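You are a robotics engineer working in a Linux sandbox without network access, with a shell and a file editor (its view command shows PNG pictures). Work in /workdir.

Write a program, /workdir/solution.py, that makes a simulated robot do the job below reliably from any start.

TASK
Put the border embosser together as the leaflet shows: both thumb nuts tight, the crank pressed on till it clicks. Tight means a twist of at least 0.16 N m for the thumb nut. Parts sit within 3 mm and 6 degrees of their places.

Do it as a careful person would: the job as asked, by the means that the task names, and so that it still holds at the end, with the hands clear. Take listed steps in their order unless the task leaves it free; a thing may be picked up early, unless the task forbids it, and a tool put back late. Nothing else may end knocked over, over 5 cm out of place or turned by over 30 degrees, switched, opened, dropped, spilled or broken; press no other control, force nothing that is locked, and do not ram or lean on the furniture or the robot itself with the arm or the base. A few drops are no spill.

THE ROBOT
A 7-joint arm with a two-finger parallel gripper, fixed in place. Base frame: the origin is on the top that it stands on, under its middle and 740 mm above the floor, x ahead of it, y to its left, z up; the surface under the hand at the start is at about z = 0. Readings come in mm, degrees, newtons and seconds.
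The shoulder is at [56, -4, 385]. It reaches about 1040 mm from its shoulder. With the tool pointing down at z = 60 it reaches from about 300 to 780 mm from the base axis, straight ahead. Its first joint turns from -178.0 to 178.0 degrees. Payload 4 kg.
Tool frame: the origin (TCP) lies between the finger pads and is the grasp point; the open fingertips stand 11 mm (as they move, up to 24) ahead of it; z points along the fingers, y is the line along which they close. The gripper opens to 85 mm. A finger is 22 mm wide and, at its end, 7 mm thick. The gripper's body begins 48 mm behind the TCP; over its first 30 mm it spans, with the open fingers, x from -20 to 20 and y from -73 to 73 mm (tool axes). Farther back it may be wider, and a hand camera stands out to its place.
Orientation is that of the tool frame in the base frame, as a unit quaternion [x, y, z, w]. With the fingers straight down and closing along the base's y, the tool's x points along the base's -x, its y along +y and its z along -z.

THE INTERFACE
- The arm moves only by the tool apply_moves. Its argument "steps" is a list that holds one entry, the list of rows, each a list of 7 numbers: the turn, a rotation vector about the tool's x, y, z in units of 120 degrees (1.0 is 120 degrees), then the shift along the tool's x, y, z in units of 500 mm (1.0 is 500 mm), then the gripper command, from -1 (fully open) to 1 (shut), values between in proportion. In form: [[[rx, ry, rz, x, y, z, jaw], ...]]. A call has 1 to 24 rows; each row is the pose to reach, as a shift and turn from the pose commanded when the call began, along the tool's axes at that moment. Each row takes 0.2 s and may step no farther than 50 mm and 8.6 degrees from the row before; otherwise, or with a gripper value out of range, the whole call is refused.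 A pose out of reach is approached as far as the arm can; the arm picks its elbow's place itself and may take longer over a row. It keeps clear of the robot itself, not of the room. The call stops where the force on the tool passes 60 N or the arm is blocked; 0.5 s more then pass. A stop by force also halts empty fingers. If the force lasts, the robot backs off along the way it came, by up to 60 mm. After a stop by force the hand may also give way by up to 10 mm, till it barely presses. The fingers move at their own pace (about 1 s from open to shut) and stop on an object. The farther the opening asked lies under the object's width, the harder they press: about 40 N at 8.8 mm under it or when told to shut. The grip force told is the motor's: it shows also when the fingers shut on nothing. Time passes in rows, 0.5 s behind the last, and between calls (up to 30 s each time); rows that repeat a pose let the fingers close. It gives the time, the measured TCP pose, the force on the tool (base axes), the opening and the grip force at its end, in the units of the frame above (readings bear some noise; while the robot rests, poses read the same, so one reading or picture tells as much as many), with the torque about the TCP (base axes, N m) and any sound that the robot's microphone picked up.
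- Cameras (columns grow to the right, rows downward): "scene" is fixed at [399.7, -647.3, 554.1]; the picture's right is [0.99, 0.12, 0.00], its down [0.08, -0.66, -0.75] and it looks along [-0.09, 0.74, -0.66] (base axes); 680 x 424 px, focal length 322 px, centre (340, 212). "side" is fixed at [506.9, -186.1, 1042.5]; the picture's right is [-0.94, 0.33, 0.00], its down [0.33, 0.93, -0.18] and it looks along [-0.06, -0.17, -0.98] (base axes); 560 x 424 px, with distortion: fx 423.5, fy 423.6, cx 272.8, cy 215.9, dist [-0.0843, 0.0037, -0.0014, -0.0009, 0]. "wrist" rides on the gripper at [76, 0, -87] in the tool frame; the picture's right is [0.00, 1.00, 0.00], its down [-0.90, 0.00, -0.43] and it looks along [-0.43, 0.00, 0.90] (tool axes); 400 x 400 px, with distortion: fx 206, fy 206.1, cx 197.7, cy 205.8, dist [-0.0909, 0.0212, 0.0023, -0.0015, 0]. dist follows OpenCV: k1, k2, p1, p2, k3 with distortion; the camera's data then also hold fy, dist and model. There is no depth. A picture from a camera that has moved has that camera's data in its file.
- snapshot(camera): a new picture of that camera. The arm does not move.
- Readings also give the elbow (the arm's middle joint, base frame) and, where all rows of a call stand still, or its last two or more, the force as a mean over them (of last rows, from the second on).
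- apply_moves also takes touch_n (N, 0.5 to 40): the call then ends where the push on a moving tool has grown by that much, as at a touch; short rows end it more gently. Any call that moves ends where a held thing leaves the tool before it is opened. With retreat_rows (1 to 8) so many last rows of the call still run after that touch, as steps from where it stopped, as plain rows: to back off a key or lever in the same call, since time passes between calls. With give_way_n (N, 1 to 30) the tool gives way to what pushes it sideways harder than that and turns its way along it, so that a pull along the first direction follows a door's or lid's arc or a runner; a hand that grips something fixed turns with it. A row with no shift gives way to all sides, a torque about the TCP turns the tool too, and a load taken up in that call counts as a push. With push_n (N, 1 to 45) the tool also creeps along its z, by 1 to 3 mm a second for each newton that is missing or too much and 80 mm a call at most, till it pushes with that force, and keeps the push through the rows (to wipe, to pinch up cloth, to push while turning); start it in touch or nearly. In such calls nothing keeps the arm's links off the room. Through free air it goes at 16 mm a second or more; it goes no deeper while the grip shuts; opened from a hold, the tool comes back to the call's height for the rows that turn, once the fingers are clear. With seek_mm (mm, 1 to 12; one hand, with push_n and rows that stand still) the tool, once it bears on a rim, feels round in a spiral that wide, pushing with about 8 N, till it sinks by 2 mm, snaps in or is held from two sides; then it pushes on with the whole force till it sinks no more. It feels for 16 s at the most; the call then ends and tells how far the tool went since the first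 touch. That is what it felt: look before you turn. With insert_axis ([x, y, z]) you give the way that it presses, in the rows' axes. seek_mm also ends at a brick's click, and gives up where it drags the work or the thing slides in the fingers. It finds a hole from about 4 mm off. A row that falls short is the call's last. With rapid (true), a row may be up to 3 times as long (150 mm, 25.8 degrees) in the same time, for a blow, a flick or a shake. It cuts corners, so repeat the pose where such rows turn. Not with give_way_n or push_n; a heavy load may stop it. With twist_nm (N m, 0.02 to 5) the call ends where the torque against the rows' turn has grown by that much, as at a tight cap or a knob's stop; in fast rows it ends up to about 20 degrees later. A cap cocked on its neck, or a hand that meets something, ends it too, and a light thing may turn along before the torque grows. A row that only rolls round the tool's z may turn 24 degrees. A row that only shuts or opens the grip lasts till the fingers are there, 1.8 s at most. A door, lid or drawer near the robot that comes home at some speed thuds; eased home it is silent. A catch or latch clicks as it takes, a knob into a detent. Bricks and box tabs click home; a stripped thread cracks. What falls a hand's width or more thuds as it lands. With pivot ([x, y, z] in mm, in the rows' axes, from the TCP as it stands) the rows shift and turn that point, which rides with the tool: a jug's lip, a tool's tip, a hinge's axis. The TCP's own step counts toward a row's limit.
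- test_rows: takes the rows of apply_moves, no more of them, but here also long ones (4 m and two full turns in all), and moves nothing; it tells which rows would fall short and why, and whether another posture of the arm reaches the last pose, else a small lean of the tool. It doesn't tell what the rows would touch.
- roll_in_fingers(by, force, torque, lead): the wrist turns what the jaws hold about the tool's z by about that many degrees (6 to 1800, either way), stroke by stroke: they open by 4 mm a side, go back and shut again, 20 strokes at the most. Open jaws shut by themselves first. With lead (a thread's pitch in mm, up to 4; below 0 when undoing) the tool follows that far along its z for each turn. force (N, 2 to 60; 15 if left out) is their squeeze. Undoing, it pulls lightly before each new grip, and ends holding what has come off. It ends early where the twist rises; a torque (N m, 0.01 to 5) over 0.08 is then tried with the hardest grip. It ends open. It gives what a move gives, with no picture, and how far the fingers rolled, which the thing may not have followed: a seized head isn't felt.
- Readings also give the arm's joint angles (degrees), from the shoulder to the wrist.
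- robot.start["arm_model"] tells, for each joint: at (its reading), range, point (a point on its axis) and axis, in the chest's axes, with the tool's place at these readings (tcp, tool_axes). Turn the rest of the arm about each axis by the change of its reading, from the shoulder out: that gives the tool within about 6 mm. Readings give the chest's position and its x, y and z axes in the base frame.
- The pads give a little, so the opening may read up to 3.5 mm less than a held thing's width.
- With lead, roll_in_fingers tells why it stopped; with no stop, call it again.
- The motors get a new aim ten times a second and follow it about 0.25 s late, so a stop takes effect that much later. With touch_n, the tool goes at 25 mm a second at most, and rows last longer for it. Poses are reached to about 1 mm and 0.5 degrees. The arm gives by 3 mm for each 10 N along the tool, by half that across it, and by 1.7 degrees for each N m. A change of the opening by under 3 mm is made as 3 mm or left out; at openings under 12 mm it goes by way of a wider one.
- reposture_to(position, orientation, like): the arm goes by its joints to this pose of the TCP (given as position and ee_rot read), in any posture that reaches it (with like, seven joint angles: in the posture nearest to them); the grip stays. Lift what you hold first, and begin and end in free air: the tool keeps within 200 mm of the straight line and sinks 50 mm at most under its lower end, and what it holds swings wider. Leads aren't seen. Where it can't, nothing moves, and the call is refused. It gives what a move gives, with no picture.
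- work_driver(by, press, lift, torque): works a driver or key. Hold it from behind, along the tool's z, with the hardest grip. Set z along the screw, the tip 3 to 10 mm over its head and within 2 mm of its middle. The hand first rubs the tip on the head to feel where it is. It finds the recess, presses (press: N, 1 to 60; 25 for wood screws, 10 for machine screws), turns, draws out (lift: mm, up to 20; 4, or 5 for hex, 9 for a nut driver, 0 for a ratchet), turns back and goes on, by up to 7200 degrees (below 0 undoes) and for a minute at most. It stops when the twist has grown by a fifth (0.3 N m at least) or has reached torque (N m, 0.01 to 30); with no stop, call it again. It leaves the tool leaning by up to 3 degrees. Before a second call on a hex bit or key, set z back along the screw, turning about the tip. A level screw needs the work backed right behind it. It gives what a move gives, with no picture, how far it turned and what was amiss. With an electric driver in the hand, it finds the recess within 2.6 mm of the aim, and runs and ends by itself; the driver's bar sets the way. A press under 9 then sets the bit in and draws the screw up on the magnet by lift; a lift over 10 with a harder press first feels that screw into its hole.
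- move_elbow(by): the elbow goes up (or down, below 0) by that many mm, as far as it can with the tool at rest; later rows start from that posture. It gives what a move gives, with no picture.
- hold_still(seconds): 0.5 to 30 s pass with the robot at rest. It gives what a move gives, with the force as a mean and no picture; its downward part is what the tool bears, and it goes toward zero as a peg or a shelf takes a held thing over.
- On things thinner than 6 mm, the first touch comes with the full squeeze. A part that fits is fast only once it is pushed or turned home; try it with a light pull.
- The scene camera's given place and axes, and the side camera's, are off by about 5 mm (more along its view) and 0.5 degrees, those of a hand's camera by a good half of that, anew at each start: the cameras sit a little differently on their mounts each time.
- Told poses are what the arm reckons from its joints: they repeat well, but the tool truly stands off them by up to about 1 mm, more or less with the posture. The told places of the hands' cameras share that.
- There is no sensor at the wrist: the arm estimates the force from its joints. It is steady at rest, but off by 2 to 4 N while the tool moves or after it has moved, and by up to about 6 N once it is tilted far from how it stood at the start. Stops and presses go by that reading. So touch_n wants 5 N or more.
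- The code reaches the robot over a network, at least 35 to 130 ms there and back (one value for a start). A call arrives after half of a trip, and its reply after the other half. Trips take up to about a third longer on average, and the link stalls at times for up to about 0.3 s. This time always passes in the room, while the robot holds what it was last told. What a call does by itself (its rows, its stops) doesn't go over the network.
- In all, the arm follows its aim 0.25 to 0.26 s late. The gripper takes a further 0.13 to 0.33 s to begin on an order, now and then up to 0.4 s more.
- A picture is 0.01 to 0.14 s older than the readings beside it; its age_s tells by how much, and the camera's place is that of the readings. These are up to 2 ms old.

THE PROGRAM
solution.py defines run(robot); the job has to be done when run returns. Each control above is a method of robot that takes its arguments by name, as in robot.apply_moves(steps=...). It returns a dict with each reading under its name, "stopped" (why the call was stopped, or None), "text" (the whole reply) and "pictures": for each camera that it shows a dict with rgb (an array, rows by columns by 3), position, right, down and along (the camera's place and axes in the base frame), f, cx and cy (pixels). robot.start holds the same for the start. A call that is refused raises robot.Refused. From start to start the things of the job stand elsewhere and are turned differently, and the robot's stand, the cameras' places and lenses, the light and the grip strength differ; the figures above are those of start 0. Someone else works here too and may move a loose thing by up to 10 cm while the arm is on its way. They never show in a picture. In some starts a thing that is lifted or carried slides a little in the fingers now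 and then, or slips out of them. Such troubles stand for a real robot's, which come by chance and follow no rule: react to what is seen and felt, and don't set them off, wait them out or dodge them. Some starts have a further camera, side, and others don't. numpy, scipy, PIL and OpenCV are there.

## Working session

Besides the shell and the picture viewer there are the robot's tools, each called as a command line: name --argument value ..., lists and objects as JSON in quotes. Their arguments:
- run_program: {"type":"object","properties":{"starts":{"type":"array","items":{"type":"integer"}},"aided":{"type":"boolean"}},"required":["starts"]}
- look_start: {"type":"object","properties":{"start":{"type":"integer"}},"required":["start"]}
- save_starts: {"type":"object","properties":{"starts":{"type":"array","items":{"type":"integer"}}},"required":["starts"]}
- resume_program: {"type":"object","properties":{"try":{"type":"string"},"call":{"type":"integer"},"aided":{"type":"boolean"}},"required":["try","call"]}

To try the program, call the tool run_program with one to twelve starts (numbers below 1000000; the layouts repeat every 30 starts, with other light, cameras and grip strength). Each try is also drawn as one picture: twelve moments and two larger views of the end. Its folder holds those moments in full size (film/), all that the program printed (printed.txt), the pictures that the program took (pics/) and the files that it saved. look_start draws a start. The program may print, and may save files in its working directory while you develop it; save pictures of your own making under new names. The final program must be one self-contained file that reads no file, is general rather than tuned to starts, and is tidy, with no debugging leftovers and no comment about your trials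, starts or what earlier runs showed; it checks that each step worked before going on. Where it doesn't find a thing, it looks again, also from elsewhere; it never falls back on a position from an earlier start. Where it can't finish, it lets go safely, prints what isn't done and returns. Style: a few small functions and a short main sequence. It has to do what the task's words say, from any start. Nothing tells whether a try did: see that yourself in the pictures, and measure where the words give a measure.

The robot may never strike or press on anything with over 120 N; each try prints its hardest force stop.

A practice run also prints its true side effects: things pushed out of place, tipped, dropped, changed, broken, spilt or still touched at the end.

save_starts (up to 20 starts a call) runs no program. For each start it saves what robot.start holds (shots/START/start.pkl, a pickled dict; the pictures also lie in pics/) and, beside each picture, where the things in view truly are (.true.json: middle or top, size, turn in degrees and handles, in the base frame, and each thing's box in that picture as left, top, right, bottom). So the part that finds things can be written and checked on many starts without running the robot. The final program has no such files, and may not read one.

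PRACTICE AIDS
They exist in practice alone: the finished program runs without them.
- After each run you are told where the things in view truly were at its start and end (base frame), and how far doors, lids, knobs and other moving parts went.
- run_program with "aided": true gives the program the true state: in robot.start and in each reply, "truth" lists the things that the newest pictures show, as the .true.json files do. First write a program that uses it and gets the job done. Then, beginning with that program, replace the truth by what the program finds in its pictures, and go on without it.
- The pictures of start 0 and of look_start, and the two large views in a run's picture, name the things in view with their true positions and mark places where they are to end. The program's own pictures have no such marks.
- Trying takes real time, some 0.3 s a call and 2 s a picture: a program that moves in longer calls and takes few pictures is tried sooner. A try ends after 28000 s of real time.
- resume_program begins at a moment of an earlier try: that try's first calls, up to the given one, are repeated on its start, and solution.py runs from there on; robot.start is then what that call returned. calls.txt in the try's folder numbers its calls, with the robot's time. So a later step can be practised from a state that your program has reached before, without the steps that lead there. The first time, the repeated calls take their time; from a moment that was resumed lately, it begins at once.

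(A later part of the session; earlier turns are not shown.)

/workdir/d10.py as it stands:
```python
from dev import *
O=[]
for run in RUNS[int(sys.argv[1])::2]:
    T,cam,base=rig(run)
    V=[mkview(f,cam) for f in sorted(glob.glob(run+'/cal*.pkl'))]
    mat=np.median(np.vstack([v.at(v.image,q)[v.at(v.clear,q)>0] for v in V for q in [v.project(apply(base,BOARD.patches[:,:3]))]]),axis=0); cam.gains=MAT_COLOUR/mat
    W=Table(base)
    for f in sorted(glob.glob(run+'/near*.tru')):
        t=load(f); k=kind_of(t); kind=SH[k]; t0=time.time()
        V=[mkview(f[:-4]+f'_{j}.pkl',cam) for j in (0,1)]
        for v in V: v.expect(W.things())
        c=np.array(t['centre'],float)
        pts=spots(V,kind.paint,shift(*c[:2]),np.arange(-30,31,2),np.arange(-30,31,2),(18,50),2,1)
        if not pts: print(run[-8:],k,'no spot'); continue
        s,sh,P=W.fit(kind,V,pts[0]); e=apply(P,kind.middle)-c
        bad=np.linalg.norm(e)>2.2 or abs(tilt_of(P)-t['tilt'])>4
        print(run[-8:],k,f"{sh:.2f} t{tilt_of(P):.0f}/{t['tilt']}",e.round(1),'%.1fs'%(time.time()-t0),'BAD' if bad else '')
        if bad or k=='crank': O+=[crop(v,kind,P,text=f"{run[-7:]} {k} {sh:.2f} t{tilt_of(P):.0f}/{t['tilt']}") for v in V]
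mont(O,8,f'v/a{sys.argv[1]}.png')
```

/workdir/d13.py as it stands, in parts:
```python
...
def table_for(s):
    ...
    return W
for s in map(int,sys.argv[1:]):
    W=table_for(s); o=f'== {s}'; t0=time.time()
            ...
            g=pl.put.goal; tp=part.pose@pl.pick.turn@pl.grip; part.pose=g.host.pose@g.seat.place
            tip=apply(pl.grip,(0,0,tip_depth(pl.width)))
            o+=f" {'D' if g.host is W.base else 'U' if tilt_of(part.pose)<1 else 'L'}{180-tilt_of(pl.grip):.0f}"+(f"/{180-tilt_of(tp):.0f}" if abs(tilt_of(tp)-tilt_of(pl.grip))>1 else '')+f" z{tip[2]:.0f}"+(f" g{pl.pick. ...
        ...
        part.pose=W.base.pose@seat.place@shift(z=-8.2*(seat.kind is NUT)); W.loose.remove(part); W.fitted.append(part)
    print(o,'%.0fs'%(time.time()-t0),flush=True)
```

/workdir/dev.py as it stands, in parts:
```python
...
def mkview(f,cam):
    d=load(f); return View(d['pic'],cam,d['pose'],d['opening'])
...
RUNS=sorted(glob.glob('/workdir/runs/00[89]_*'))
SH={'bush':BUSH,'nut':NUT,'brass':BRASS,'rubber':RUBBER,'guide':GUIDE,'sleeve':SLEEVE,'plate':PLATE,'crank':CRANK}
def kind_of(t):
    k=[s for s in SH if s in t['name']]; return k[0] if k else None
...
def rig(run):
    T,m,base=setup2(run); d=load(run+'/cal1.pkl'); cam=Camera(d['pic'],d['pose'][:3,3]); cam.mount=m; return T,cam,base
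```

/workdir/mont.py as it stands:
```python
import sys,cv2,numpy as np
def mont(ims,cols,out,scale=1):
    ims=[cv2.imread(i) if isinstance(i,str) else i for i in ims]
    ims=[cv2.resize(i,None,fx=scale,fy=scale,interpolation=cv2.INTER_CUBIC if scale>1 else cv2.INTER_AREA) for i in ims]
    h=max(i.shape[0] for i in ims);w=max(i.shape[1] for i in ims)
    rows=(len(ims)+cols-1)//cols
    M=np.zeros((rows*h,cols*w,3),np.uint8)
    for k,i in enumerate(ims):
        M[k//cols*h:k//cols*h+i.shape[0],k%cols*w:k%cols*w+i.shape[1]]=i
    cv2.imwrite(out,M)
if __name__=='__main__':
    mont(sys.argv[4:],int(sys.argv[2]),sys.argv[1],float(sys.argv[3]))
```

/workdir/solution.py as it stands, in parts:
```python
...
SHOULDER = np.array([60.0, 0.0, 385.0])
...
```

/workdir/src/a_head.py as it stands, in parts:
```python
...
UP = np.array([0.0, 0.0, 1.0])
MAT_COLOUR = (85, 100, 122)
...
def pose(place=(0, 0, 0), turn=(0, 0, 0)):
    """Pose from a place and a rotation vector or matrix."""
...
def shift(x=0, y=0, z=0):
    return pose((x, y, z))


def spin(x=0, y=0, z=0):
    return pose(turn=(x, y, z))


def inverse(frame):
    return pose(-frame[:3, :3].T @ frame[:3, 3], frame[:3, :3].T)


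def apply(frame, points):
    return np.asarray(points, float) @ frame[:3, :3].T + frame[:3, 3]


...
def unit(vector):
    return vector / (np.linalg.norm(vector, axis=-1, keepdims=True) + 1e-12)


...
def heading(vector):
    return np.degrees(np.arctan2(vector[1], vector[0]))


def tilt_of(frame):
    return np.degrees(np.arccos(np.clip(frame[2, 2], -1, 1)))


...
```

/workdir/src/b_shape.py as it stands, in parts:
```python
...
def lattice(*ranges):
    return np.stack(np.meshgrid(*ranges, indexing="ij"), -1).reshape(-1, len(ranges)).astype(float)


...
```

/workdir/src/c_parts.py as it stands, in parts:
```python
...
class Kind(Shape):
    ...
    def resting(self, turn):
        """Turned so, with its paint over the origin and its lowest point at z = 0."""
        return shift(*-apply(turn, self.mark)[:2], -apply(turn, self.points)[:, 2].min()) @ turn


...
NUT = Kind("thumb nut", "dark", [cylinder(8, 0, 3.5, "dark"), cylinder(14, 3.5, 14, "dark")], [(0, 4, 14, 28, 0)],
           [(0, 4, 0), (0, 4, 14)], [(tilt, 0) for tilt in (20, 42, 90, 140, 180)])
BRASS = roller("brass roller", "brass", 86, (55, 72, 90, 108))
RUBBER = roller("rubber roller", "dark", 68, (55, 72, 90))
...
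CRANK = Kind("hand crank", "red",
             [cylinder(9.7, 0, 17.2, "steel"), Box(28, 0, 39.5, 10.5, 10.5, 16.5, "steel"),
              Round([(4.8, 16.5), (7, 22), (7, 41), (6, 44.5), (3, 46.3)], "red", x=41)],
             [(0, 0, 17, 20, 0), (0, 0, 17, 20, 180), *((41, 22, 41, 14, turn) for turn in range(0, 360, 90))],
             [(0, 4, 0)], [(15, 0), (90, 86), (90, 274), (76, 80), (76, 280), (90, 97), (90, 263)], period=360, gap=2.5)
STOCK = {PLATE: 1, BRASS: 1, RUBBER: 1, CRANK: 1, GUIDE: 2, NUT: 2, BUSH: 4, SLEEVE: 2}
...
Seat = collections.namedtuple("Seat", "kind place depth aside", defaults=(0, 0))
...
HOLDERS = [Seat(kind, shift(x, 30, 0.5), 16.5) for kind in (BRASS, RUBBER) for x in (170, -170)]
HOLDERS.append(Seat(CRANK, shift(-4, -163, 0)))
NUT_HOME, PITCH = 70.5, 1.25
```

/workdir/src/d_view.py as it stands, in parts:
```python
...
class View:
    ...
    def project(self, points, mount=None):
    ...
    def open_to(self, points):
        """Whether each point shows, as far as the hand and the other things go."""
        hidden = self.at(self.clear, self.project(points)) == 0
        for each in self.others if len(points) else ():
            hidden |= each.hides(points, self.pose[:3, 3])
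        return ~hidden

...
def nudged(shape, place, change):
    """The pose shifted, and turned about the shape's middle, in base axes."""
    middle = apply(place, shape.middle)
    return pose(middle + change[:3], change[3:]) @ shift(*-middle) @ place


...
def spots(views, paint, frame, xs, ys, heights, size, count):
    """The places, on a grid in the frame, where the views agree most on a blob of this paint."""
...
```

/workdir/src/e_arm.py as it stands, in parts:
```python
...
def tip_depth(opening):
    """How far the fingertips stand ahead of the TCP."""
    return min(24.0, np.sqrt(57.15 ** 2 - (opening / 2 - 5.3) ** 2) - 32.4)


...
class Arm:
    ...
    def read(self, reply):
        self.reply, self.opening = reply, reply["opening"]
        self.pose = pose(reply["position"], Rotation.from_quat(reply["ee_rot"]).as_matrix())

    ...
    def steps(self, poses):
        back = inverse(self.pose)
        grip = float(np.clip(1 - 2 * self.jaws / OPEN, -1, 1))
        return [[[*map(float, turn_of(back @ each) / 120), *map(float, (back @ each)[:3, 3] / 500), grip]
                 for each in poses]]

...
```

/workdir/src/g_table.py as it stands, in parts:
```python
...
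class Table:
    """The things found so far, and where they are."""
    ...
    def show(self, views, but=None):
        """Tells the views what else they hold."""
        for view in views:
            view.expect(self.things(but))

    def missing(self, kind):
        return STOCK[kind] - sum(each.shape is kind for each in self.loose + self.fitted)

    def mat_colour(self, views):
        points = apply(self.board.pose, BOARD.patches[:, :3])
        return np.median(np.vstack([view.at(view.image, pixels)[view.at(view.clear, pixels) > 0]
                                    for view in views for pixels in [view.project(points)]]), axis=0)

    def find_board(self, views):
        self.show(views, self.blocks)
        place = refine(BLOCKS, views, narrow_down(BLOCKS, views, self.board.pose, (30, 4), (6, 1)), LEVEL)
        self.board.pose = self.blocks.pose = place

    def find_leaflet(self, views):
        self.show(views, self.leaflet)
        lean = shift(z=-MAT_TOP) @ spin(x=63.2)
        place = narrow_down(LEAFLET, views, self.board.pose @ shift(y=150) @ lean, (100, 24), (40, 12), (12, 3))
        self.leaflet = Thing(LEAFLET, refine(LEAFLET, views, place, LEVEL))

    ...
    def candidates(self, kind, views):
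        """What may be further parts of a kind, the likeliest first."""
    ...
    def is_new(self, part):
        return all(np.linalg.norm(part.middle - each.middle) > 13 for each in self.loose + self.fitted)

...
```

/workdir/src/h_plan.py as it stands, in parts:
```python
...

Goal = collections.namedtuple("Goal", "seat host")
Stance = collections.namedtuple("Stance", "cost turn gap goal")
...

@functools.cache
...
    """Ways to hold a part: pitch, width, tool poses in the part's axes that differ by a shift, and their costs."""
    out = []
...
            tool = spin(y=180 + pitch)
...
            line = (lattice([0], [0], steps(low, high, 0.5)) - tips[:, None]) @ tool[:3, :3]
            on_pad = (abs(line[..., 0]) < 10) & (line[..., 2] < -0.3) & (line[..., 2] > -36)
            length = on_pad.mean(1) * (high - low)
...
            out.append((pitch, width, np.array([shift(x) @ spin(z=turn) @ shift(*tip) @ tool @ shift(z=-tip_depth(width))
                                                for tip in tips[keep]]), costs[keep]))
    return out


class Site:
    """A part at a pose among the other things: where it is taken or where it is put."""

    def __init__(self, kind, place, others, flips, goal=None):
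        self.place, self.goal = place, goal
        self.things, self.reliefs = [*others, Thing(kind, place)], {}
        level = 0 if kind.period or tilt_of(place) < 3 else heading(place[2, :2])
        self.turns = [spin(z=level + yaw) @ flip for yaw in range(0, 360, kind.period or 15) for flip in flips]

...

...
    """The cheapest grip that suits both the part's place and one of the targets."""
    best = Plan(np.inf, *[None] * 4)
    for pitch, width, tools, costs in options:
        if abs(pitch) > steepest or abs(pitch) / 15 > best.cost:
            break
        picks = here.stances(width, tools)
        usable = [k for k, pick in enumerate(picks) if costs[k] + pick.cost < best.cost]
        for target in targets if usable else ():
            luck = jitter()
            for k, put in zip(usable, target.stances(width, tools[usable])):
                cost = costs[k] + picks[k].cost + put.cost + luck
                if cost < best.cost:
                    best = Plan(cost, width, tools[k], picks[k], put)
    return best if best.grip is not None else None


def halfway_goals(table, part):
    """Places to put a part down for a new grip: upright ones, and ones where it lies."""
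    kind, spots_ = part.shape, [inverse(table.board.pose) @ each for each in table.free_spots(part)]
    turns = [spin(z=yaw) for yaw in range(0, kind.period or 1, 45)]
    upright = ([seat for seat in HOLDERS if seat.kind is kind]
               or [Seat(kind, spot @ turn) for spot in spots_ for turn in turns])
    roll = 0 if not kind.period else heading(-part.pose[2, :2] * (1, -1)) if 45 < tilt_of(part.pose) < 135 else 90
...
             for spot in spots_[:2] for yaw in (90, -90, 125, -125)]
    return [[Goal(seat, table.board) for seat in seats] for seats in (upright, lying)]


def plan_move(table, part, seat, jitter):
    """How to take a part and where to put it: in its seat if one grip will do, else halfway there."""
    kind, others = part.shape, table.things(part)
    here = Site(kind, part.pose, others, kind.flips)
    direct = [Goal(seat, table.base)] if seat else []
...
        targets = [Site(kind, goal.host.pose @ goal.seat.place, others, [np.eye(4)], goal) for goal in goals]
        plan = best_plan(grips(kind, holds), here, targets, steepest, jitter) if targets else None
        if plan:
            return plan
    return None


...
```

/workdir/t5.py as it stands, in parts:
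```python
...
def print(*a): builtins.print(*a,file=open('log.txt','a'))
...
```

```bash
cd /workdir && python3 - <<'E'
import re
p='src/h_plan.py'; s=open(p).read()
a=s.index('@functools.cache\ndef grips'); b=s.index('class Site')
s=s[:a]+'''@functools.cache
def grips(kind, holds):
    """Ways to hold a part: pitch, width, tool poses in the part's axes that differ by a shift, and their costs."""
    out = []
    for pitch in sorted(range(-168, 169, 7), key=abs):
        for x, low, high, width, turn in kind.holds[:holds]:
            tool = spin(y=180 + pitch)
            tips = lattice(range(-12, 13, 2), [0], np.arange(low - 10.5, high + 11, 1 if high - low < 20 else 2))
            line = (lattice([0], [0], steps(low, high, 0.5)) - tips[:, None]) @ tool[:3, :3]
            on_pad = (abs(line[..., 0]) < 10) & (line[..., 2] < -0.3) & (line[..., 2] > -36)
            length = on_pad.mean(1) * (high - low)
            aside, deep = (abs((line * on_pad[..., None]).sum(1))[:, ::2] / np.maximum(on_pad.sum(1), 1)[:, None]).T
            costs = abs(pitch) / 15 + 3 * (1 - np.minimum(length / min(22, high - low), 1)) + aside / 4 + deep / 100
            keep = length > min(9, 0.55 * (high - low))
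            out.append((pitch, width, np.array([shift(x) @ spin(z=turn) @ shift(*tip) @ tool @ shift(z=-tip_depth(width))
                                                for tip in tips[keep]]), costs[keep]))
    return out


'''+s[b:]
s=s.replace('''def best_plan(kind, here, targets, steepest, jitter):''','''def best_plan(options, here, targets, steepest, jitter):''').replace('in grips(kind):','in options:')
s=s.replace('''    for goals, steepest in zip((direct, *halfway_goals(table, part)), (22, 180, 180)):
''','''    for goals, holds, steepest in zip((direct, *halfway_goals(table, part)), (2, None, None), (22, 180, 180)):
''').replace('best_plan(kind, here, targets','best_plan(grips(kind, holds), here, targets')
s=s.replace('''    lying = [Seat(kind, spot @ kind.resting(spin(z=yaw) @ spin(y=90) @ spin(z=roll)))
             for spot in spots_[:2] for yaw in (90, -90, 125, -125)]''','''    lying = [Seat(kind, spot @ shift(z=2) @ kind.resting(spin(z=yaw) @ spin(y=100) @ spin(z=roll)))
             for spot in spots_[:2] for yaw in (90, -90, 125, -125)]''')
open(p,'w').write(s)
E
export OMP_NUM_THREADS=1; (python3 d13.py 0 8 10 28 13 > l0 &  python3 d13.py 6 11 23 15 9 > l1; wait); cat l0 l1
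```

```text
== 0 | bush t0: D0 z10 | bush t0: D0 z10 | rolle t0: D0 z28 | rolle t0: D0 z28 | guide t0: D7 z28 | guide t0: D0 z28 | sleev t0: D0 z22 | sleev t0: D7 z15 | plate t0: D0 z-0 | bush t0: D0 z10 | bush t0: D0 z10 | nut t0: D0 z4 | nut t0: D21 z6 | crank t90: U42/48 z24 D0 z2 11s
== 8 | bush t0: D7 z11 | bush t0: D0 z10 | rolle t0: D0 z28 | rolle t0: D0 z28 | guide t0: D0 z28 | guide t0: U14 z18 D0 z28 | sleev t0: D0 z22 | sleev t0: D0 z22 | plate t0: D0 z-0 | bush t0: D0 z10 | bush t180: L126/54 z6 U49/51 z10 D0 z10 | nut t0: D7 z4 | nut t0: D0 z4 | crank t90: L91/4 z34 L77/23 z34 L77/23 z34 L77/23 z34 21s
== 10 | bush t0: D0 z10 | bush t0: D0 z10 | rolle t0: D0 z28 | rolle t0: D0 z28 | guide t0: D0 z28 | guide t0: U14 z18 D0 z28 | sleev t0: D0 z22 | sleev t0: D0 z22 | plate t0: D0 z-0 | bush t0: D0 z10 | bush t180: L126/54 z6 U49/51 z10 D0 z10 | nut t0: D7 z4 | nut t0: D0 z4 | crank t75: U28/47 z28 D0 z2 21s
== 28 | bush t0: D0 z10 | bush t0: D0 z10 | rolle t0: D0 z28 | rolle t0: D0 z28 | guide t0: D0 z28 | guide t0: D21 z14 g4.5 | sleev t0: D0 z22 | sleev t0: D0 z22 | plate t0: D0 z-0 | bush t0: D0 z10 | bush t180: L126/54 z6 L77/23 z12 U49/51 z10 D0 z10 | nut t0: D0 z4 | nut t0: D0 z4 | crank t90: L77/14 z34 L77/23 z34 L77/23 z34 L77/23 z34 22s
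== 13 | bush t0: D0 z10 | bush t0: D0 z10 | rolle t0: D0 z28 | rolle t0: D0 z28 | guide t0: D0 z28 | guide t0: U14 z18 D0 z28 | sleev t0: D0 z22 | sleev t0: D0 z22 | plate t0: D0 z-0 | bush t0: D0 z10 | bush t90: L84/16 z12 U49/51 z10 D0 z10 | nut t0: D0 z4 | nut t0: D0 z4 | crank t91: L84/8 z34 L84/16 z34 L84/16 z34 L84/16 z34 19s
== 6 | bush t0: D0 z10 | bush t0: D0 z10 | rolle t1: D0 z28 | rolle t0: D0 z32 | guide t0: D0 z28 | guide t0: D7 z28 | sleev t0: D0 z22 | sleev t0: D0 z22 | plate t0: D0 z-0 | bush t0: D0 z10 | bush t59: U7/52 z8 D0 z10 | nut t0: D0 z4 | nut t0: D0 z4 | crank t90: U42/48 z26 D0 z2 16s
== 11 | bush t0: D0 z10 | bush t0: D0 z10 | rolle t0: D0 z28 | rolle t90: U35/55 z32 D0 z28 | guide t0: D0 z38 | guide t90: U56/34 z19 D0 z28 | sleev t0: D0 z22 | sleev t0: D0 z22 | plate t0: D0 z-0 | bush t0: D0 z10 | bush t0: D0 z10 | nut t0: D0 z4 | nut t0: D0 z4 | crank t90: L105/16 z34 L77/23 z32 L77/23 z32 L77/23 z32 16s
== 23 | bush t0: D7 z11 | bush t0: D0 z10 | rolle t0: D7 z18 | rolle t0: D0 z32 | guide t0: D0 z28 | guide t0: D7 z28 | sleev t0: D0 z22 | sleev t0: D0 z22 | plate t0: D0 z-0 | bush t0: D0 z10 | bush t65: U21/45 z6 D0 z10 | nut t0: D0 z4 | nut t0: D0 z4 | crank t90: U42/48 z26 D0 z2 11s
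== 15 | bush t0: D0 z10 | bush t0: D0 z10 | rolle t80: U56/24 z30 g4.5 D0 z28 | rolle t0: D0 z28 | guide t0: D0 z28 | guide t0: U14 z18 D0 z28 | sleev t0: D0 z22 | sleev t0: D0 z22 | plate t0: D0 z-0 | bush t0: D0 z10 | bush t0: D0 z10 | nut t0: D0 z4 | nut t0: D0 z4 | crank t90: L77/14 z32 g4.5 L77/23 z32 L77/23 z32 L77/23 z32 15s
== 9 | bush t0: D0 z10 | bush t0: D0 z10 | rolle t0: D0 z28 | rolle t0: D0 z28 | guide t0: D0 z28 | guide t0: D21 z28 | sleev t0: D0 z22 | sleev t0: D0 z22 | plate t0: D0 z-0 | bush t0: D0 z10 | bush t0: D21 z14 | nut t0: D0 z4 | nut t44: D0/44 z2 | crank t90: U42/48 z24 D0 z2 8s
```

```bash
cd /workdir && python3 - <<'E'
p='src/h_plan.py'; s=open(p).read()
s=s.replace('''    lying = [Seat(kind, spot @ shift(z=2) @ kind.resting(spin(z=yaw) @ spin(y=100) @ spin(z=roll)))
''','''    tilt = 100 if tilt_of(part.pose) > 135 else 90
    lying = [Seat(kind, spot @ shift(z=1.5) @ kind.resting(spin(z=yaw) @ spin(y=tilt) @ spin(z=roll)))
''')
open(p,'w').write(s)
p='d13.py'; s=open(p).read()
s=s.replace("            tip=apply","            if tilt_of(part.pose)>45: part.pose=nudged(seat.kind,part.pose,np.r_[0,0,-1.5-2*(tilt_of(part.pose)>95),unit(np.cross(UP,part.pose[:3,2]))*(90-tilt_of(part.pose))])\n            tip=apply")
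s=s.replace("    print(o,","    o='|'.join(x for x in o.split('|') if '=' in x or 'U' in x or 'L' in x or 'NONE' in x)\n    print(o,")
open(p,'w').write(s)
E
export OMP_NUM_THREADS=1; (python3 d13.py 8 10 28 13 1 2 3 4 5 7 12 14 > l0 &  python3 d13.py 11 15 16 17 18 19 20 21 22 24 25 26 27 29 > l1; wait); cat l0 l1
```

```text
== 8 | guide t0: U14 z18 D0 z28 | bush t180: L126/54 z6 U35/55 z8 D0 z10 | crank t90: L91/4 z32 U42/48 z26 D0 z2 22s
== 10 | guide t0: U14 z18 D0 z28 | bush t180: L126/54 z6 U35/55 z8 D0 z10 | crank t75: U28/47 z28 D0 z2 22s
== 28 | bush t180: L126/54 z6 L70/20 z12 U35/55 z8 D0 z10 | crank t90: L70/20 z32 U42/48 z24 g2.5 G4.5 D0 z2 21s
== 13 | guide t0: U14 z18 D0 z28 | bush t90: L84/16 z12 U49/41 z10 D0 z10 | crank t91: L84/8 z34 L70/20 z32 L70/20 z32 L70/20 z32 21s
== 1 | crank t90: L63/27 z31 U42/48 z26 D0 z2 10s
== 2 | guide t0: U14 z18 D0 z28 | crank t91: L84/8 z32 L63/27 z32 L70/20 z32 L70/20 z32 14s
== 3 | crank t90: U42/48 z24 D0 z2 8s
== 4 | crank t90: L84/7 z32 U42/48 z24 g2.5 G4.5 D0 z2 9s
== 5 | crank t91: L63/28 z31 U42/48 z26 D0 z2 8s
== 7 | crank t90: U42/48 z24 D0 z2 9s
== 12 | rolle t73: L84/18 z30 g4.5 U49/41 z34 D0 z28 | crank t90: L70/20 z32 L70/20 z32 U42/48 z26 D0 z2 17s
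== 14 | crank t90: L70/20 z32 U42/48 z26 D0 z2 9s
== 11 | rolle t90: U35/55 z32 D0 z28 | guide t90: U56/34 z19 D0 z28 | crank t90: L105/16 z36 U42/48 z26 D0 z2 15s
== 15 | rolle t80: U56/24 z30 g4.5 D0 z28 | guide t0: U14 z18 D0 z28 | crank t90: L70/20 z32 g4.5 L63/27 z32 L70/20 z32 L70/20 z32 17s
== 16 | bush t59: U7/52 z8 D0 z10 | crank t90: L70/20 z32 U42/48 z26 D0 z2 14s
== 17 | bush t59: U7/52 z8 D0 z10 | nut t38: NONE | crank t90: L91/4 z34 U42/48 z26 D0 z2 14s
== 18 | rolle t0: NONE | guide t0: U14 z18 D0 z28 | crank t90: L70/20 z32 U42/48 z26 g2.5 D0 z2 26s
== 19 | crank t90: L84/7 z34 U42/48 z26 D0 z2 9s
== 20 | guide t0: U14 z18 D0 z28 | crank t90: L77/14 z32 L70/20 z32 L70/20 z32 L70/20 z32 15s
== 21 | rolle t83: L77/6 z36 U49/41 z34 D0 z28 | guide t0: U14 z18 D0 z28 | crank t90: L70/20 z32 L63/27 z31 U42/48 z26 g2.5 D0 z2 16s
== 22 | crank t90: L70/20 z32 L63/27 z32 U42/48 z26 D0 z2 12s
== 24 | guide t0: U14 z18 D0 z28 | crank t85: U28/57 z24 D0 z2 10s
== 25 | guide t0: U14 z18 D0 z28 | crank t90: L84/7 z32 g4.5 L63/27 z32 L70/20 z32 L70/20 z32 16s
== 26 | guide t0: U14 z18 D0 z28 | crank t90: L84/7 z32 L63/27 z32 L70/20 z32 L70/20 z32 14s
== 27 | guide t0: U7 z17 D0 z28 | crank t90: L77/14 z32 U42/48 z26 D0 z2 10s
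== 29 | bush t59: U7/52 z8 D0 z10 | crank t90: L77/14 z32 L63/27 z32 L63/27 z32 L63/27 z32 16s
```

```bash
cd /workdir && python3 - <<'E'
p='src/c_parts.py'; s=open(p).read()
s=s.replace("HOLDERS.append(Seat(CRANK, shift(-4, -163, 0)))","HOLDERS += [Seat(CRANK, shift(22, -163) @ spin(z=yaw) @ shift(-26)) for yaw in range(-150, 181, 30) if yaw != 90]")
open(p,'w').write(s)
p='src/h_plan.py'; s=open(p).read()
s=s.replace("            luck = jitter()\n","            luck = jitter() + (kind_turn(target.goal))\n").replace("jitter() + (kind_turn(target.goal))","jitter() + target.goal.cost")
s=s.replace('"Goal", "seat host")','"Goal", "seat host cost")')
s=s.replace("    return [[Goal(seat, table.board) for seat in seats] for seats in (upright, lying)]","""    return ([Goal(seat, table.board, (kind is CRANK) * abs(heading(seat.place[:3, 0])) / 150) for seat in upright],
            [Goal(seat, table.board, 0) for seat in lying])""").replace("[Goal(seat, table.base)]","[Goal(seat, table.base, 0)]")
open(p,'w').write(s)
p='d13.py'; s=open(p).read()
s=s.replace("for s in map(int,sys.argv[1:]):","for s in map(int,sys.argv[1:] if __name__=='__main__' else []):")
open(p,'w').write(s)
E
cat > d14.py <<'E'
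from d13 import *
for s,k in ((17,NUT),(18,RUBBER),(2,RUBBER),(20,RUBBER)):
    W=table_for(s); B=inverse(W.board.pose)
    print(s,'leaflet',(B@W.leaflet.pose)[:3,3],heading((B@W.leaflet.pose)[:3,0]),'shoulder',apply(B,SHOULDER))
    for p in W.loose:
        if p.shape in (k,BRASS): print('  ',p.shape.name,apply(B,p.middle),p.middle,'r',np.hypot(*(p.middle-SHOULDER)[:2]).round(),tilt_of(p.pose).round())
E
export OMP_NUM_THREADS=1; (python3 d13.py 13 2 15 20 > l0 &  python3 d13.py  25 26 29 8 > l1; wait); cat l0 l1; python3 d14.py; python3 - <<'E'
import cv2,numpy as np
a=cv2.imread('/workdir/shots/18/pics/000_scene.png'); b=cv2.imread('/workdir/shots/17/pics/000_scene.png'); print(a.shape,b.shape)
h=500; f=lambda i:cv2.resize(i,(int(i.shape[1]*h/i.shape[0]),h),interpolation=cv2.INTER_CUBIC)
cv2.imwrite('/workdir/v/a.png',np.hstack([f(a),f(b)]))
E
```

```text
== 13 | guide t0: U14 z18 D0 z28 | bush t90: L84/16 z12 U49/41 z10 D0 z10 | crank t91: L84/8 z34 U49/41 z30 D0 z2 22s
== 2 | guide t0: U14 z18 D0 z28 | crank t91: L84/8 z32 U49/41 z30 D0 z2 10s
== 15 | rolle t80: U56/24 z30 g4.5 D0 z28 | guide t0: U14 z18 D0 z28 | crank t90: U49/41 z26 g4.5 D0 z2 11s
== 20 | guide t0: U14 z18 D0 z28 | crank t90: L77/14 z32 U49/41 z30 D0 z2 12s
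== 25 | guide t0: U14 z18 D0 z28 | crank t90: L84/7 z32 g4.5 U49/41 z30 D0 z2 19s
== 26 | guide t0: U14 z18 D0 z28 | crank t90: L84/7 z32 U49/41 z30 D0 z2 10s
== 29 | bush t59: U7/52 z8 D0 z10 | crank t90: U56/34 z30 D0 z2 12s
== 8 | guide t0: U14 z18 D0 z28 | bush t180: L126/54 z6 U35/55 z8 D0 z10 | crank t90: L91/4 z32 U49/41 z30 D0 z2 17s
17 leaflet [ -0. 170.  -8.] 0.0 shoulder [365. 280. 377.]
   brass roller [-176.   96.   43.] [601. 184.  51.] r 571.0 0.0
   thumb nut [-285. -207.    3.] [710. 487.  11.] r 812.0 38.0
   thumb nut [156. -34.   7.] [269. 314.  15.] r 377.0 0.0
18 leaflet [  0. 170.  -8.] 0.0 shoulder [365. 230. 377.]
   brass roller [-222.  239.   35.] [647.  -9.  43.] r 587.0 0.0
   rubber roller [49. 89. 34.] [376. 141.  42.] r 346.0 0.0
2 leaflet [ 52. 178.  -8.] 0.0 shoulder [365. 230. 377.]
   brass roller [-235.  158.   35.] [660.  72.  43.] r 604.0 0.0
   rubber roller [-27.  85.  34.] [452. 145.  42.] r 418.0 0.0
20 leaflet [-16.32 166.76  -8.  ] -11.000000000000004 shoulder [365. 230. 377.]
   brass roller [-261.  142.   35.] [686.  88.  43.] r 632.0 0.0
   rubber roller [29. 90. 34.] [396. 140.  42.] r 364.0 0.0
(424, 680, 3) (424, 680, 3)
```

View /workdir/v/a.png

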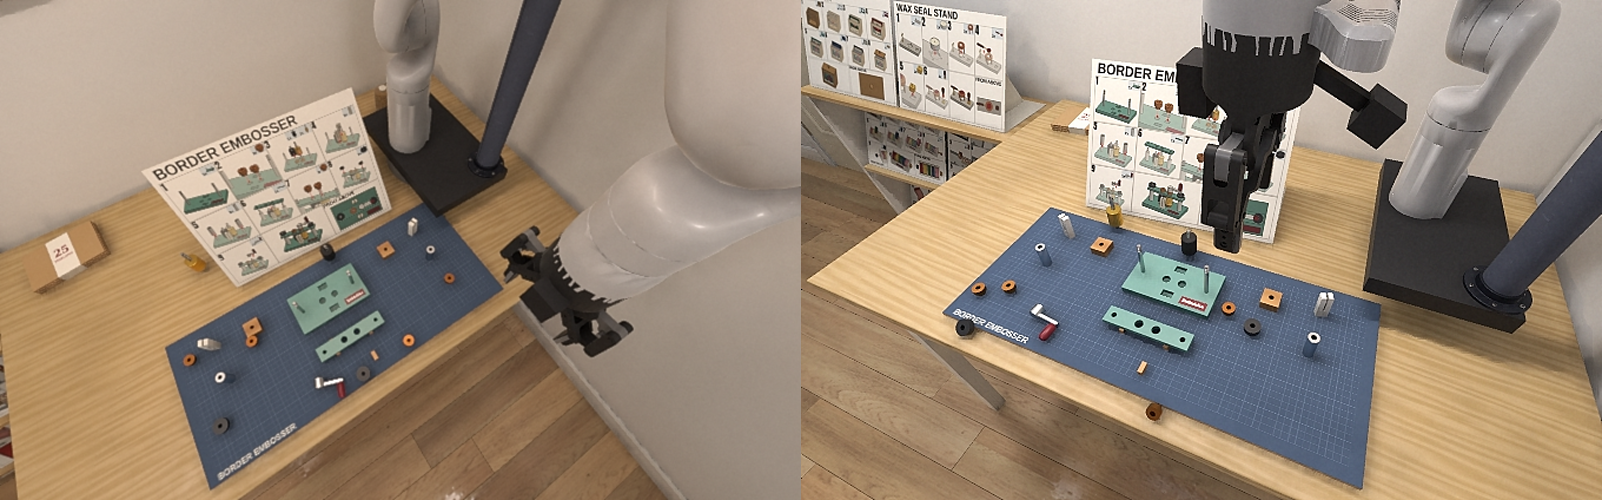

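```bash
cd /workdir && ls runs/009_start11 | tr '\n' ' ' | cut -c1-600; cat > d15.py <<'E'
from dev import *
def take(table,views):
    doubt=[]
    for kind in STOCK:
        for part in table.candidates(kind,views):
            if table.missing(kind) and table.is_new(part):
                (table.loose if part.share>0.42 else doubt).append(part)
    return [p for p in doubt if table.missing(p.shape) and table.is_new(p)]
for run in RUNS[int(sys.argv[1])::2]:
    t0=time.time(); T,cam,base=rig(run); W=Table(base)
    V=[mkview(g,cam) for g in sorted(glob.glob(run+'/lo*.pkl'))]
    cam.gains=MAT_COLOUR/W.mat_colour(V); W.find_board(V); W.find_leaflet(V); doubt=take(W,V)
    B=inverse(base); o=f"{run[-11:]} n{len(V)} board {(B@W.board.pose)[:2,3]} {heading((B@W.board.pose)[:3,0]):.1f} leaf {(B@W.leaflet.pose)[:3,3]} {heading((B@W.leaflet.pose)[:3,0]):.0f} %.0fs\n  "%(time.time()-t0)
    for tag,L in (('',W.loose),('?',doubt)):
        for p in L:
            t=min((t for t in T if kind_of(t) and SH[kind_of(t)] is p.shape),key=lambda t:np.linalg.norm(t['centre']-p.middle)); e=np.linalg.norm(t['centre']-p.middle)
            o+=f" {tag}{p.shape.name.split()[-1][:3]} {p.share:.2f}"+(f" E{e:.0f}" if e>2.5 else '')+(f" t{tilt_of(p.pose):.0f}/{t['tilt']}" if abs(tilt_of(p.pose)-t['tilt'])>6 else '')+';'
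    print(o,flush=True)
E
export OMP_NUM_THREADS=1; (python3 d15.py 0 > l0 2>&1 &  python3 d15.py 1 > l1 2>&1; wait); cat l0 l1
```

```text
all.tru cal0.pkl cal1.pkl cal2.pkl calls.txt film film.png hi0.pkl hi1.pkl hi2.pkl lo0.pkl lo1.pkl lo2.pkl lo3.pkl log.txt near0.tru near0_0.pkl near0_1.pkl near1.tru near1_0.pkl near1_1.pkl near2.tru near2_0.pkl near2_1.pkl near3.tru near3_0.pkl near3_1.pkl near4.tru near4_0.pkl near4_1.pkl near5.tru near5_0.pkl near5_1.pkl near6.tru near6_0.pkl near6_1.pkl near7.tru near7_0.pkl near7_1.pkl pics printed.txt setup.pk solution.py 
008_start10 n4 board [ 0.28 -0.31] 0.1 leaf [ -6.13 160.76  -7.93] -9 11s
   pla 0.60; rol 0.43; rol 0.44 E3; cra 0.49 E4 t81/75; gui 0.55; gui 0.48; bus 0.52; bus 0.47; bus 0.44; ?nut 0.41; ?nut 0.41; ?nut 0.39; ?nut 0.25 E423 t102/0; ?nut 0.24 E426 t102/0; ?sle 0.36 E235 t99/0; ?sle 0.36 E235 t82/0; ?sle 0.31 E253 t75/0; ?sle 0.27 E250 t74/0; ?sle 0.26 E235 t74/0; ?sle 0.25 E327 t77/0; ?sle 0.20 E266 t99/0;
009_start11 n4 board [0.14 0.19] -0.1 leaf [ 14.14 171.67  -7.9 ] 3 11s
   pla 0.56; rol 0.44; rol 0.47 E6; cra 0.59; gui 0.55; nut 0.49; nut 0.45; bus 0.57; bus 0.52; bus 0.49 E3; ?gui 0.31 E14 t175/0; ?gui 0.28 E316 t103/0; ?gui 0.26 E315 t97/0; ?gui 0.21 E310 t89/0; ?sle 0.36 E241 t99/0; ?sle 0.35 E236 t98/0; ?sle 0.35 E236 t82/0; ?sle 0.29 E252 t75/0; ?sle 0.25 E322 t98/0; ?sle 0.21 E265 t80/0; ?sle 0.13 E229;
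009_start13 n4 board [-0.19 -0.01] 0.0 leaf [ 42.2  151.75  -7.9 ] -4 11s
   pla 0.58; rol 0.44 E6; rol 0.51; cra 0.53; gui 0.55; gui 0.54; nut 0.43; bus 0.58; bus 0.57; bus 0.46 E4; ?nut 0.41; ?nut 0.41; ?bus 0.41; ?bus 0.27 E22 t109/0; ?bus 0.21 E18 t144/90; ?sle 0.36 E241 t82/0; ?sle 0.34 E236 t98/0; ?sle 0.34 E236 t98/0; ?sle 0.30 E255 t74/0; ?sle 0.23 E281 t108/0; ?sle 0.21 E324 t97/0; ?sle 0.14 E174 t21/0;
/009_start2 n4 board [0.24 0.21] -0.0 leaf [ 53.23 183.93  -7.95] -1 11s
   pla 0.59; rol 0.50; rol 0.46 E16; cra 0.53; gui 0.53; gui 0.53; nut 0.43; nut 0.42; bus 0.57; bus 0.55 t7/0; bus 0.54; bus 0.45 E6; ?sle 0.33 E297 t99/0; ?sle 0.32 E238 t98/0; ?sle 0.30 E243 t82/0; ?sle 0.29 E242 t98/0; ?sle 0.26 E236 t80/0; ?sle 0.22 E281 t72/0; ?sle 0.17 E321 t86/0;
/009_start6 n4 board [0.44 0.35] 0.0 leaf [-62.98 147.21  -8.  ] 6 12s
   pla 0.56; rol 0.46; cra 0.48 E3 t103/90; gui 0.48; gui 0.44 E313 t90/0; nut 0.43; bus 0.51; bus 0.49; ?rol 0.39; ?rol 0.39; ?nut 0.37; ?nut 0.36; ?nut 0.14 E209 t36/0; ?nut 0.14 E209 t36/0; ?nut 0.14 E406 t87/0; ?bus 0.40; ?bus 0.23 E9 t0/59; ?bus 0.23 E9 t0/59; ?bus 0.22 E266 t90/0; ?sle 0.34 E236 t82/0; ?sle 0.33 E98 t76/0; ?sle 0.33 E238 t99/0; ?sle 0.31 E93 t102/0; ?sle 0.30 E243 t99/0; ?sle 0.28 E255 t106/0; ?sle 0.27 E255 t75/0;
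008_start17 n4 board [-0.05  0.31] -0.0 leaf [-76.32 169.39  -7.92] 3 12s
   pla 0.59; rol 0.49 E6; rol 0.50; cra 0.57; gui 0.51; gui 0.50; nut 0.46; nut 0.44; bus 0.54; bus 0.50 E3 t12/0; ?bus 0.41; ?bus 0.26 E15 t127/59; ?bus 0.23 E3 t11/59; ?sle 0.38 E311 t104/0; ?sle 0.38 E310 t76/0; ?sle 0.36 E241 t98/0; ?sle 0.32 E238 t98/0; ?sle 0.30 E256 t75/0; ?sle 0.26 E182 t79/0; ?sle 0.19 E272 t113/0;
009_start12 n4 board [-0.    0.26] -0.0 leaf [ 65.23 175.78  -7.9 ] -7 12s
   pla 0.56; rol 0.44; cra 0.57; gui 0.51; gui 0.49; nut 0.53; bus 0.54; bus 0.51; bus 0.49; bus 0.49 E4; ?rol 0.26 E8; ?rol 0.16 E27 t55/73; ?nut 0.35; ?nut 0.19 E11 t145/0; ?sle 0.34 E235 t96/0; ?sle 0.32 E242 t98/0; ?sle 0.30 E237 t82/0; ?sle 0.22 E261 t80/0; ?sle 0.20 E213 t13/0; ?sle 0.17 E193 t16/0; ?sle 0.16 E195 t14/0;
009_start15 n4 board [0.08 0.14] -0.0 leaf [  3.36 182.02  -7.94] -8 12s
   pla 0.60; rol 0.44 E6; gui 0.54; gui 0.53; nut 0.50; nut 0.45; bus 0.58; bus 0.58; bus 0.54 E3 t18/0; bus 0.51; ?rol 0.14 E37 t6/80; ?cra 0.32 E4 t83/90; ?cra 0.16 E29 t0/90; ?sle 0.37 E237 t81/0; ?sle 0.37 E236 t99/0; ?sle 0.33 E279 t98/0; ?sle 0.29 E234 t100/0; ?sle 0.23 E268 t83/0; ?sle 0.23 E233 t97/0; ?sle 0.20 E255 t19/0;
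009_start21 n4 board [0.07 0.11] -0.0 leaf [-29.06 175.14  -7.92] -1 12s
   pla 0.57; rol 0.46; rol 0.54 t96/83; cra 0.53; gui 0.52; gui 0.51; nut 0.45 t9/0; nut 0.44; bus 0.54; bus 0.52; bus 0.49; bus 0.45; sle 0.54; ?sle 0.35 E236 t100/0; ?sle 0.35 E236 t100/0; ?sle 0.35 E236 t82/0; ?sle 0.30 E288 t92/0; ?sle 0.27 E251 t106/0; ?sle 0.23 E234 t104/0;
/009_start9 n4 board [0.52 0.12] -0.1 leaf [ 42.17 167.49  -7.91] 9 11s
   pla 0.58 E14 t10/0; rol 0.44 E6; rol 0.47 E7; cra 0.55; gui 0.52; gui 0.51; bus 0.56 t8/0; bus 0.50; bus 0.49; bus 0.48 t9/0; ?nut 0.40; ?nut 0.39; ?nut 0.39; ?nut 0.22 E16 t63/44; ?sle 0.32 E241 t82/0; ?sle 0.31 E239 t82/0; ?sle 0.31 E236 t98/0; ?sle 0.31 E236 t82/0; ?sle 0.27 E283 t85/0; ?sle 0.25 E295 t92/0; ?sle 0.20 E303 t88/0;
```

```bash
cd /workdir && cat > d16.py <<'E'
from dev import *
run=RUNS[3]; T,cam,base=rig(run); W=Table(base)
V=[mkview(g,cam) for g in sorted(glob.glob(run+'/lo*.pkl'))]
cam.gains=MAT_COLOUR/W.mat_colour(V)
xs,ys=np.arange(-400,400,.6),np.arange(130,-230,-.6)
o=[]
for v in V[:4]:
    P=apply(base,lattice(xs,ys,[0])); q=v.project(P).reshape(len(xs),len(ys),2).transpose(1,0,2).astype(np.float32)
    o.append(cv2.remap(v.picture['rgb'][...,::-1],q[...,0],q[...,1],cv2.INTER_CUBIC))
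im=np.vstack([o[0],o[3]]); cv2.imwrite('v/a.png',im)
print([apply(inverse(base),t['centre']) for t in T if 'sleeve' in t['name']])
E
python3 d16.py; grep -n "def spots" -A22 old/src2/d_view.py | head -40; grep -n "spots(" old/src2/*.py d7.py d10.py d12.py
```

```text
[array([-250.27,  -39.73,   23.  ]), array([249.73, -40.15,  23.  ])]
219:def spots(views, paint, frame, xs, ys, heights, size, count):
220-    """The places, on a grid in the frame, where the views agree most on a blob of this paint."""
221-    best = []
222-    for height in heights:
223-        points = apply(frame, lattice(xs, ys, [0])) * (1, 1, 0) + (0, 0, height)
224-        votes, seen = np.zeros((2, len(points)), np.float32)
225-        for view in views:
226-            pixels = view.project(points)
227-            votes += view.maps.take(view.cells(PAINTS.index(paint), pixels)) / 100
228-            seen += view.at(view.clear, pixels)
229-        votes = cv2.GaussianBlur((votes / (seen + 0.5)).reshape(len(xs), -1), (0, 0), size)
230-        peaks = np.flatnonzero(votes == cv2.dilate(votes, np.ones((9, 9))))
231-        best += [(votes.flat[k], points[k]) for k in peaks if votes.flat[k] > 0]
232-    out = []
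233-    for _, point in sorted(best, key=lambda each: -each[0]):
234-        if len(out) < count and all(np.linalg.norm((point - other)[:2]) > 15 for other in out):
235-            out.append(point)
236-    return out
237-
238-
239-def calibrate(camera, views, base):
240-    """Finds the camera's mount together with the base's pose; the base stands level at its known height."""
241-    told = camera.mount
old/src2/d_view.py:219:def spots(views, paint, frame, xs, ys, heights, size, count):
old/src2/f_world.py:45:        for point in spots(views, kind.paint, self.board.pose, np.arange(-520, 520, 3), np.arange(-260, 300, 3),
d10.py:13:        pts=spots(V,kind.paint,shift(*c[:2]),np.arange(-30,31,2),np.arange(-30,31,2),(18,50),2,1)
d12.py:14:            c=np.array(t['centre'],float); pts=spots(V,'red',shift(*c[:2]),np.arange(-40,41,2),np.arange(-40,41,2),(15,),2,1)
```

View /workdir/v/a.png

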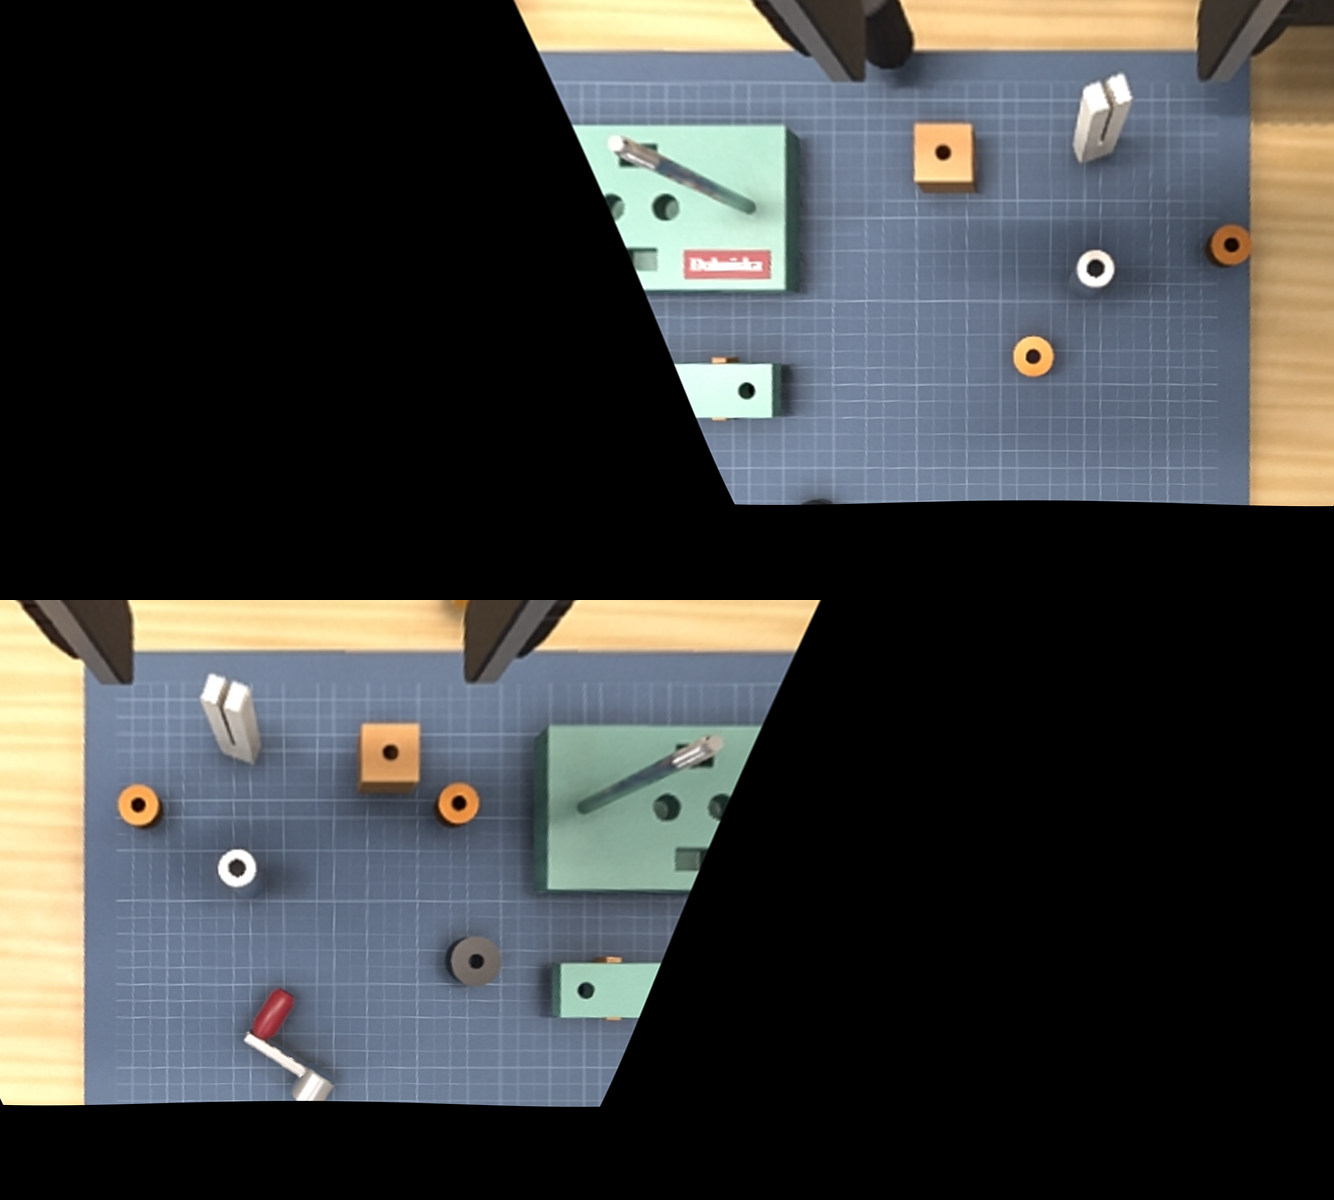

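```bash
cd /workdir && cat > d16.py <<'E'
from dev import *
run=RUNS[3]; T,cam,base=rig(run); W=Table(base)
V=[mkview(g,cam) for g in sorted(glob.glob(run+'/lo*.pkl'))]
cam.gains=MAT_COLOUR/W.mat_colour(V); W.find_leaflet(V); W.show(V)
for p in spots(V,'steel',W.board.pose,np.arange(-560,560,3),np.arange(-280,340,3),(16,28,52,84),1.7,14): print(apply(inverse(base),p), [v.open_to(p[None])[0] for v in V])
E
python3 d16.py; sed -n 35,60p old/src2/f_world.py
```

```text
[253.  35.  44.] [np.True_, np.True_, np.False_, np.False_]
[259.  56.  20.] [np.True_, np.True_, np.False_, np.False_]
[-257.   56.   20.] [np.False_, np.False_, np.True_, np.True_]
[-254.   38.   44.] [np.False_, np.False_, np.True_, np.True_]
[ 340. -250.    8.] [np.False_, np.True_, np.False_, np.False_]
[ 319. -241.   44.] [np.False_, np.True_, np.False_, np.False_]
[ 370. -250.    8.] [np.False_, np.True_, np.False_, np.False_]
[ 304. -238.   76.] [np.False_, np.True_, np.False_, np.False_]
[-215. -157.   20.] [np.False_, np.False_, np.True_, np.True_]
[-245.    5.   76.] [np.False_, np.False_, np.True_, np.True_]
[  94. -184.    8.] [np.False_, np.True_, np.False_, np.False_]
[-122.  -85.    8.] [np.False_, np.False_, np.True_, np.True_]
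[247.   5.  76.] [np.True_, np.True_, np.False_, np.False_]
[ 199. -280.    8.] [np.False_, np.True_, np.False_, np.False_]
        """The best pose of such a part near the point, with its rating."""
        places = search(kind, views, [shift(*point[:2]) @ rest for rest in kind.rests], reach, 2, self.floors(point))
        fits = [refine(kind, views, place, stiffness=(0.02, 0.02, 0.2, 0.05, 0.05, 0.02)) for place in places[:4]]
        return max(((*rate(kind, views, place), place) for place in fits), key=lambda each: each[0])

    def find(self, kind, views, count):
        """Adds up to so many parts of a kind that these views show."""
        for view in views:
            view.expect(self.things())
        found = []
        for point in spots(views, kind.paint, self.board.pose, np.arange(-520, 520, 3), np.arange(-260, 300, 3),
                           (20, 52), 2, count + 3):
            near = sorted((view for view in views if view.open_to(point[None])[0]),
                          key=lambda view: np.linalg.norm(view.pose[:3, 3] - point))[:3]
            if near:
                found.append(self.fit(kind, near, point))
        found.sort(key=lambda each: -each[1])
        self.debug = found
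        for _, share, place in found:
            part = Thing(kind, place)
            if count and share > 0.15 and all(np.linalg.norm(part.middle - each.middle) > 14 for each in self.loose):
                self.loose.append(part)
                count -= 1
```

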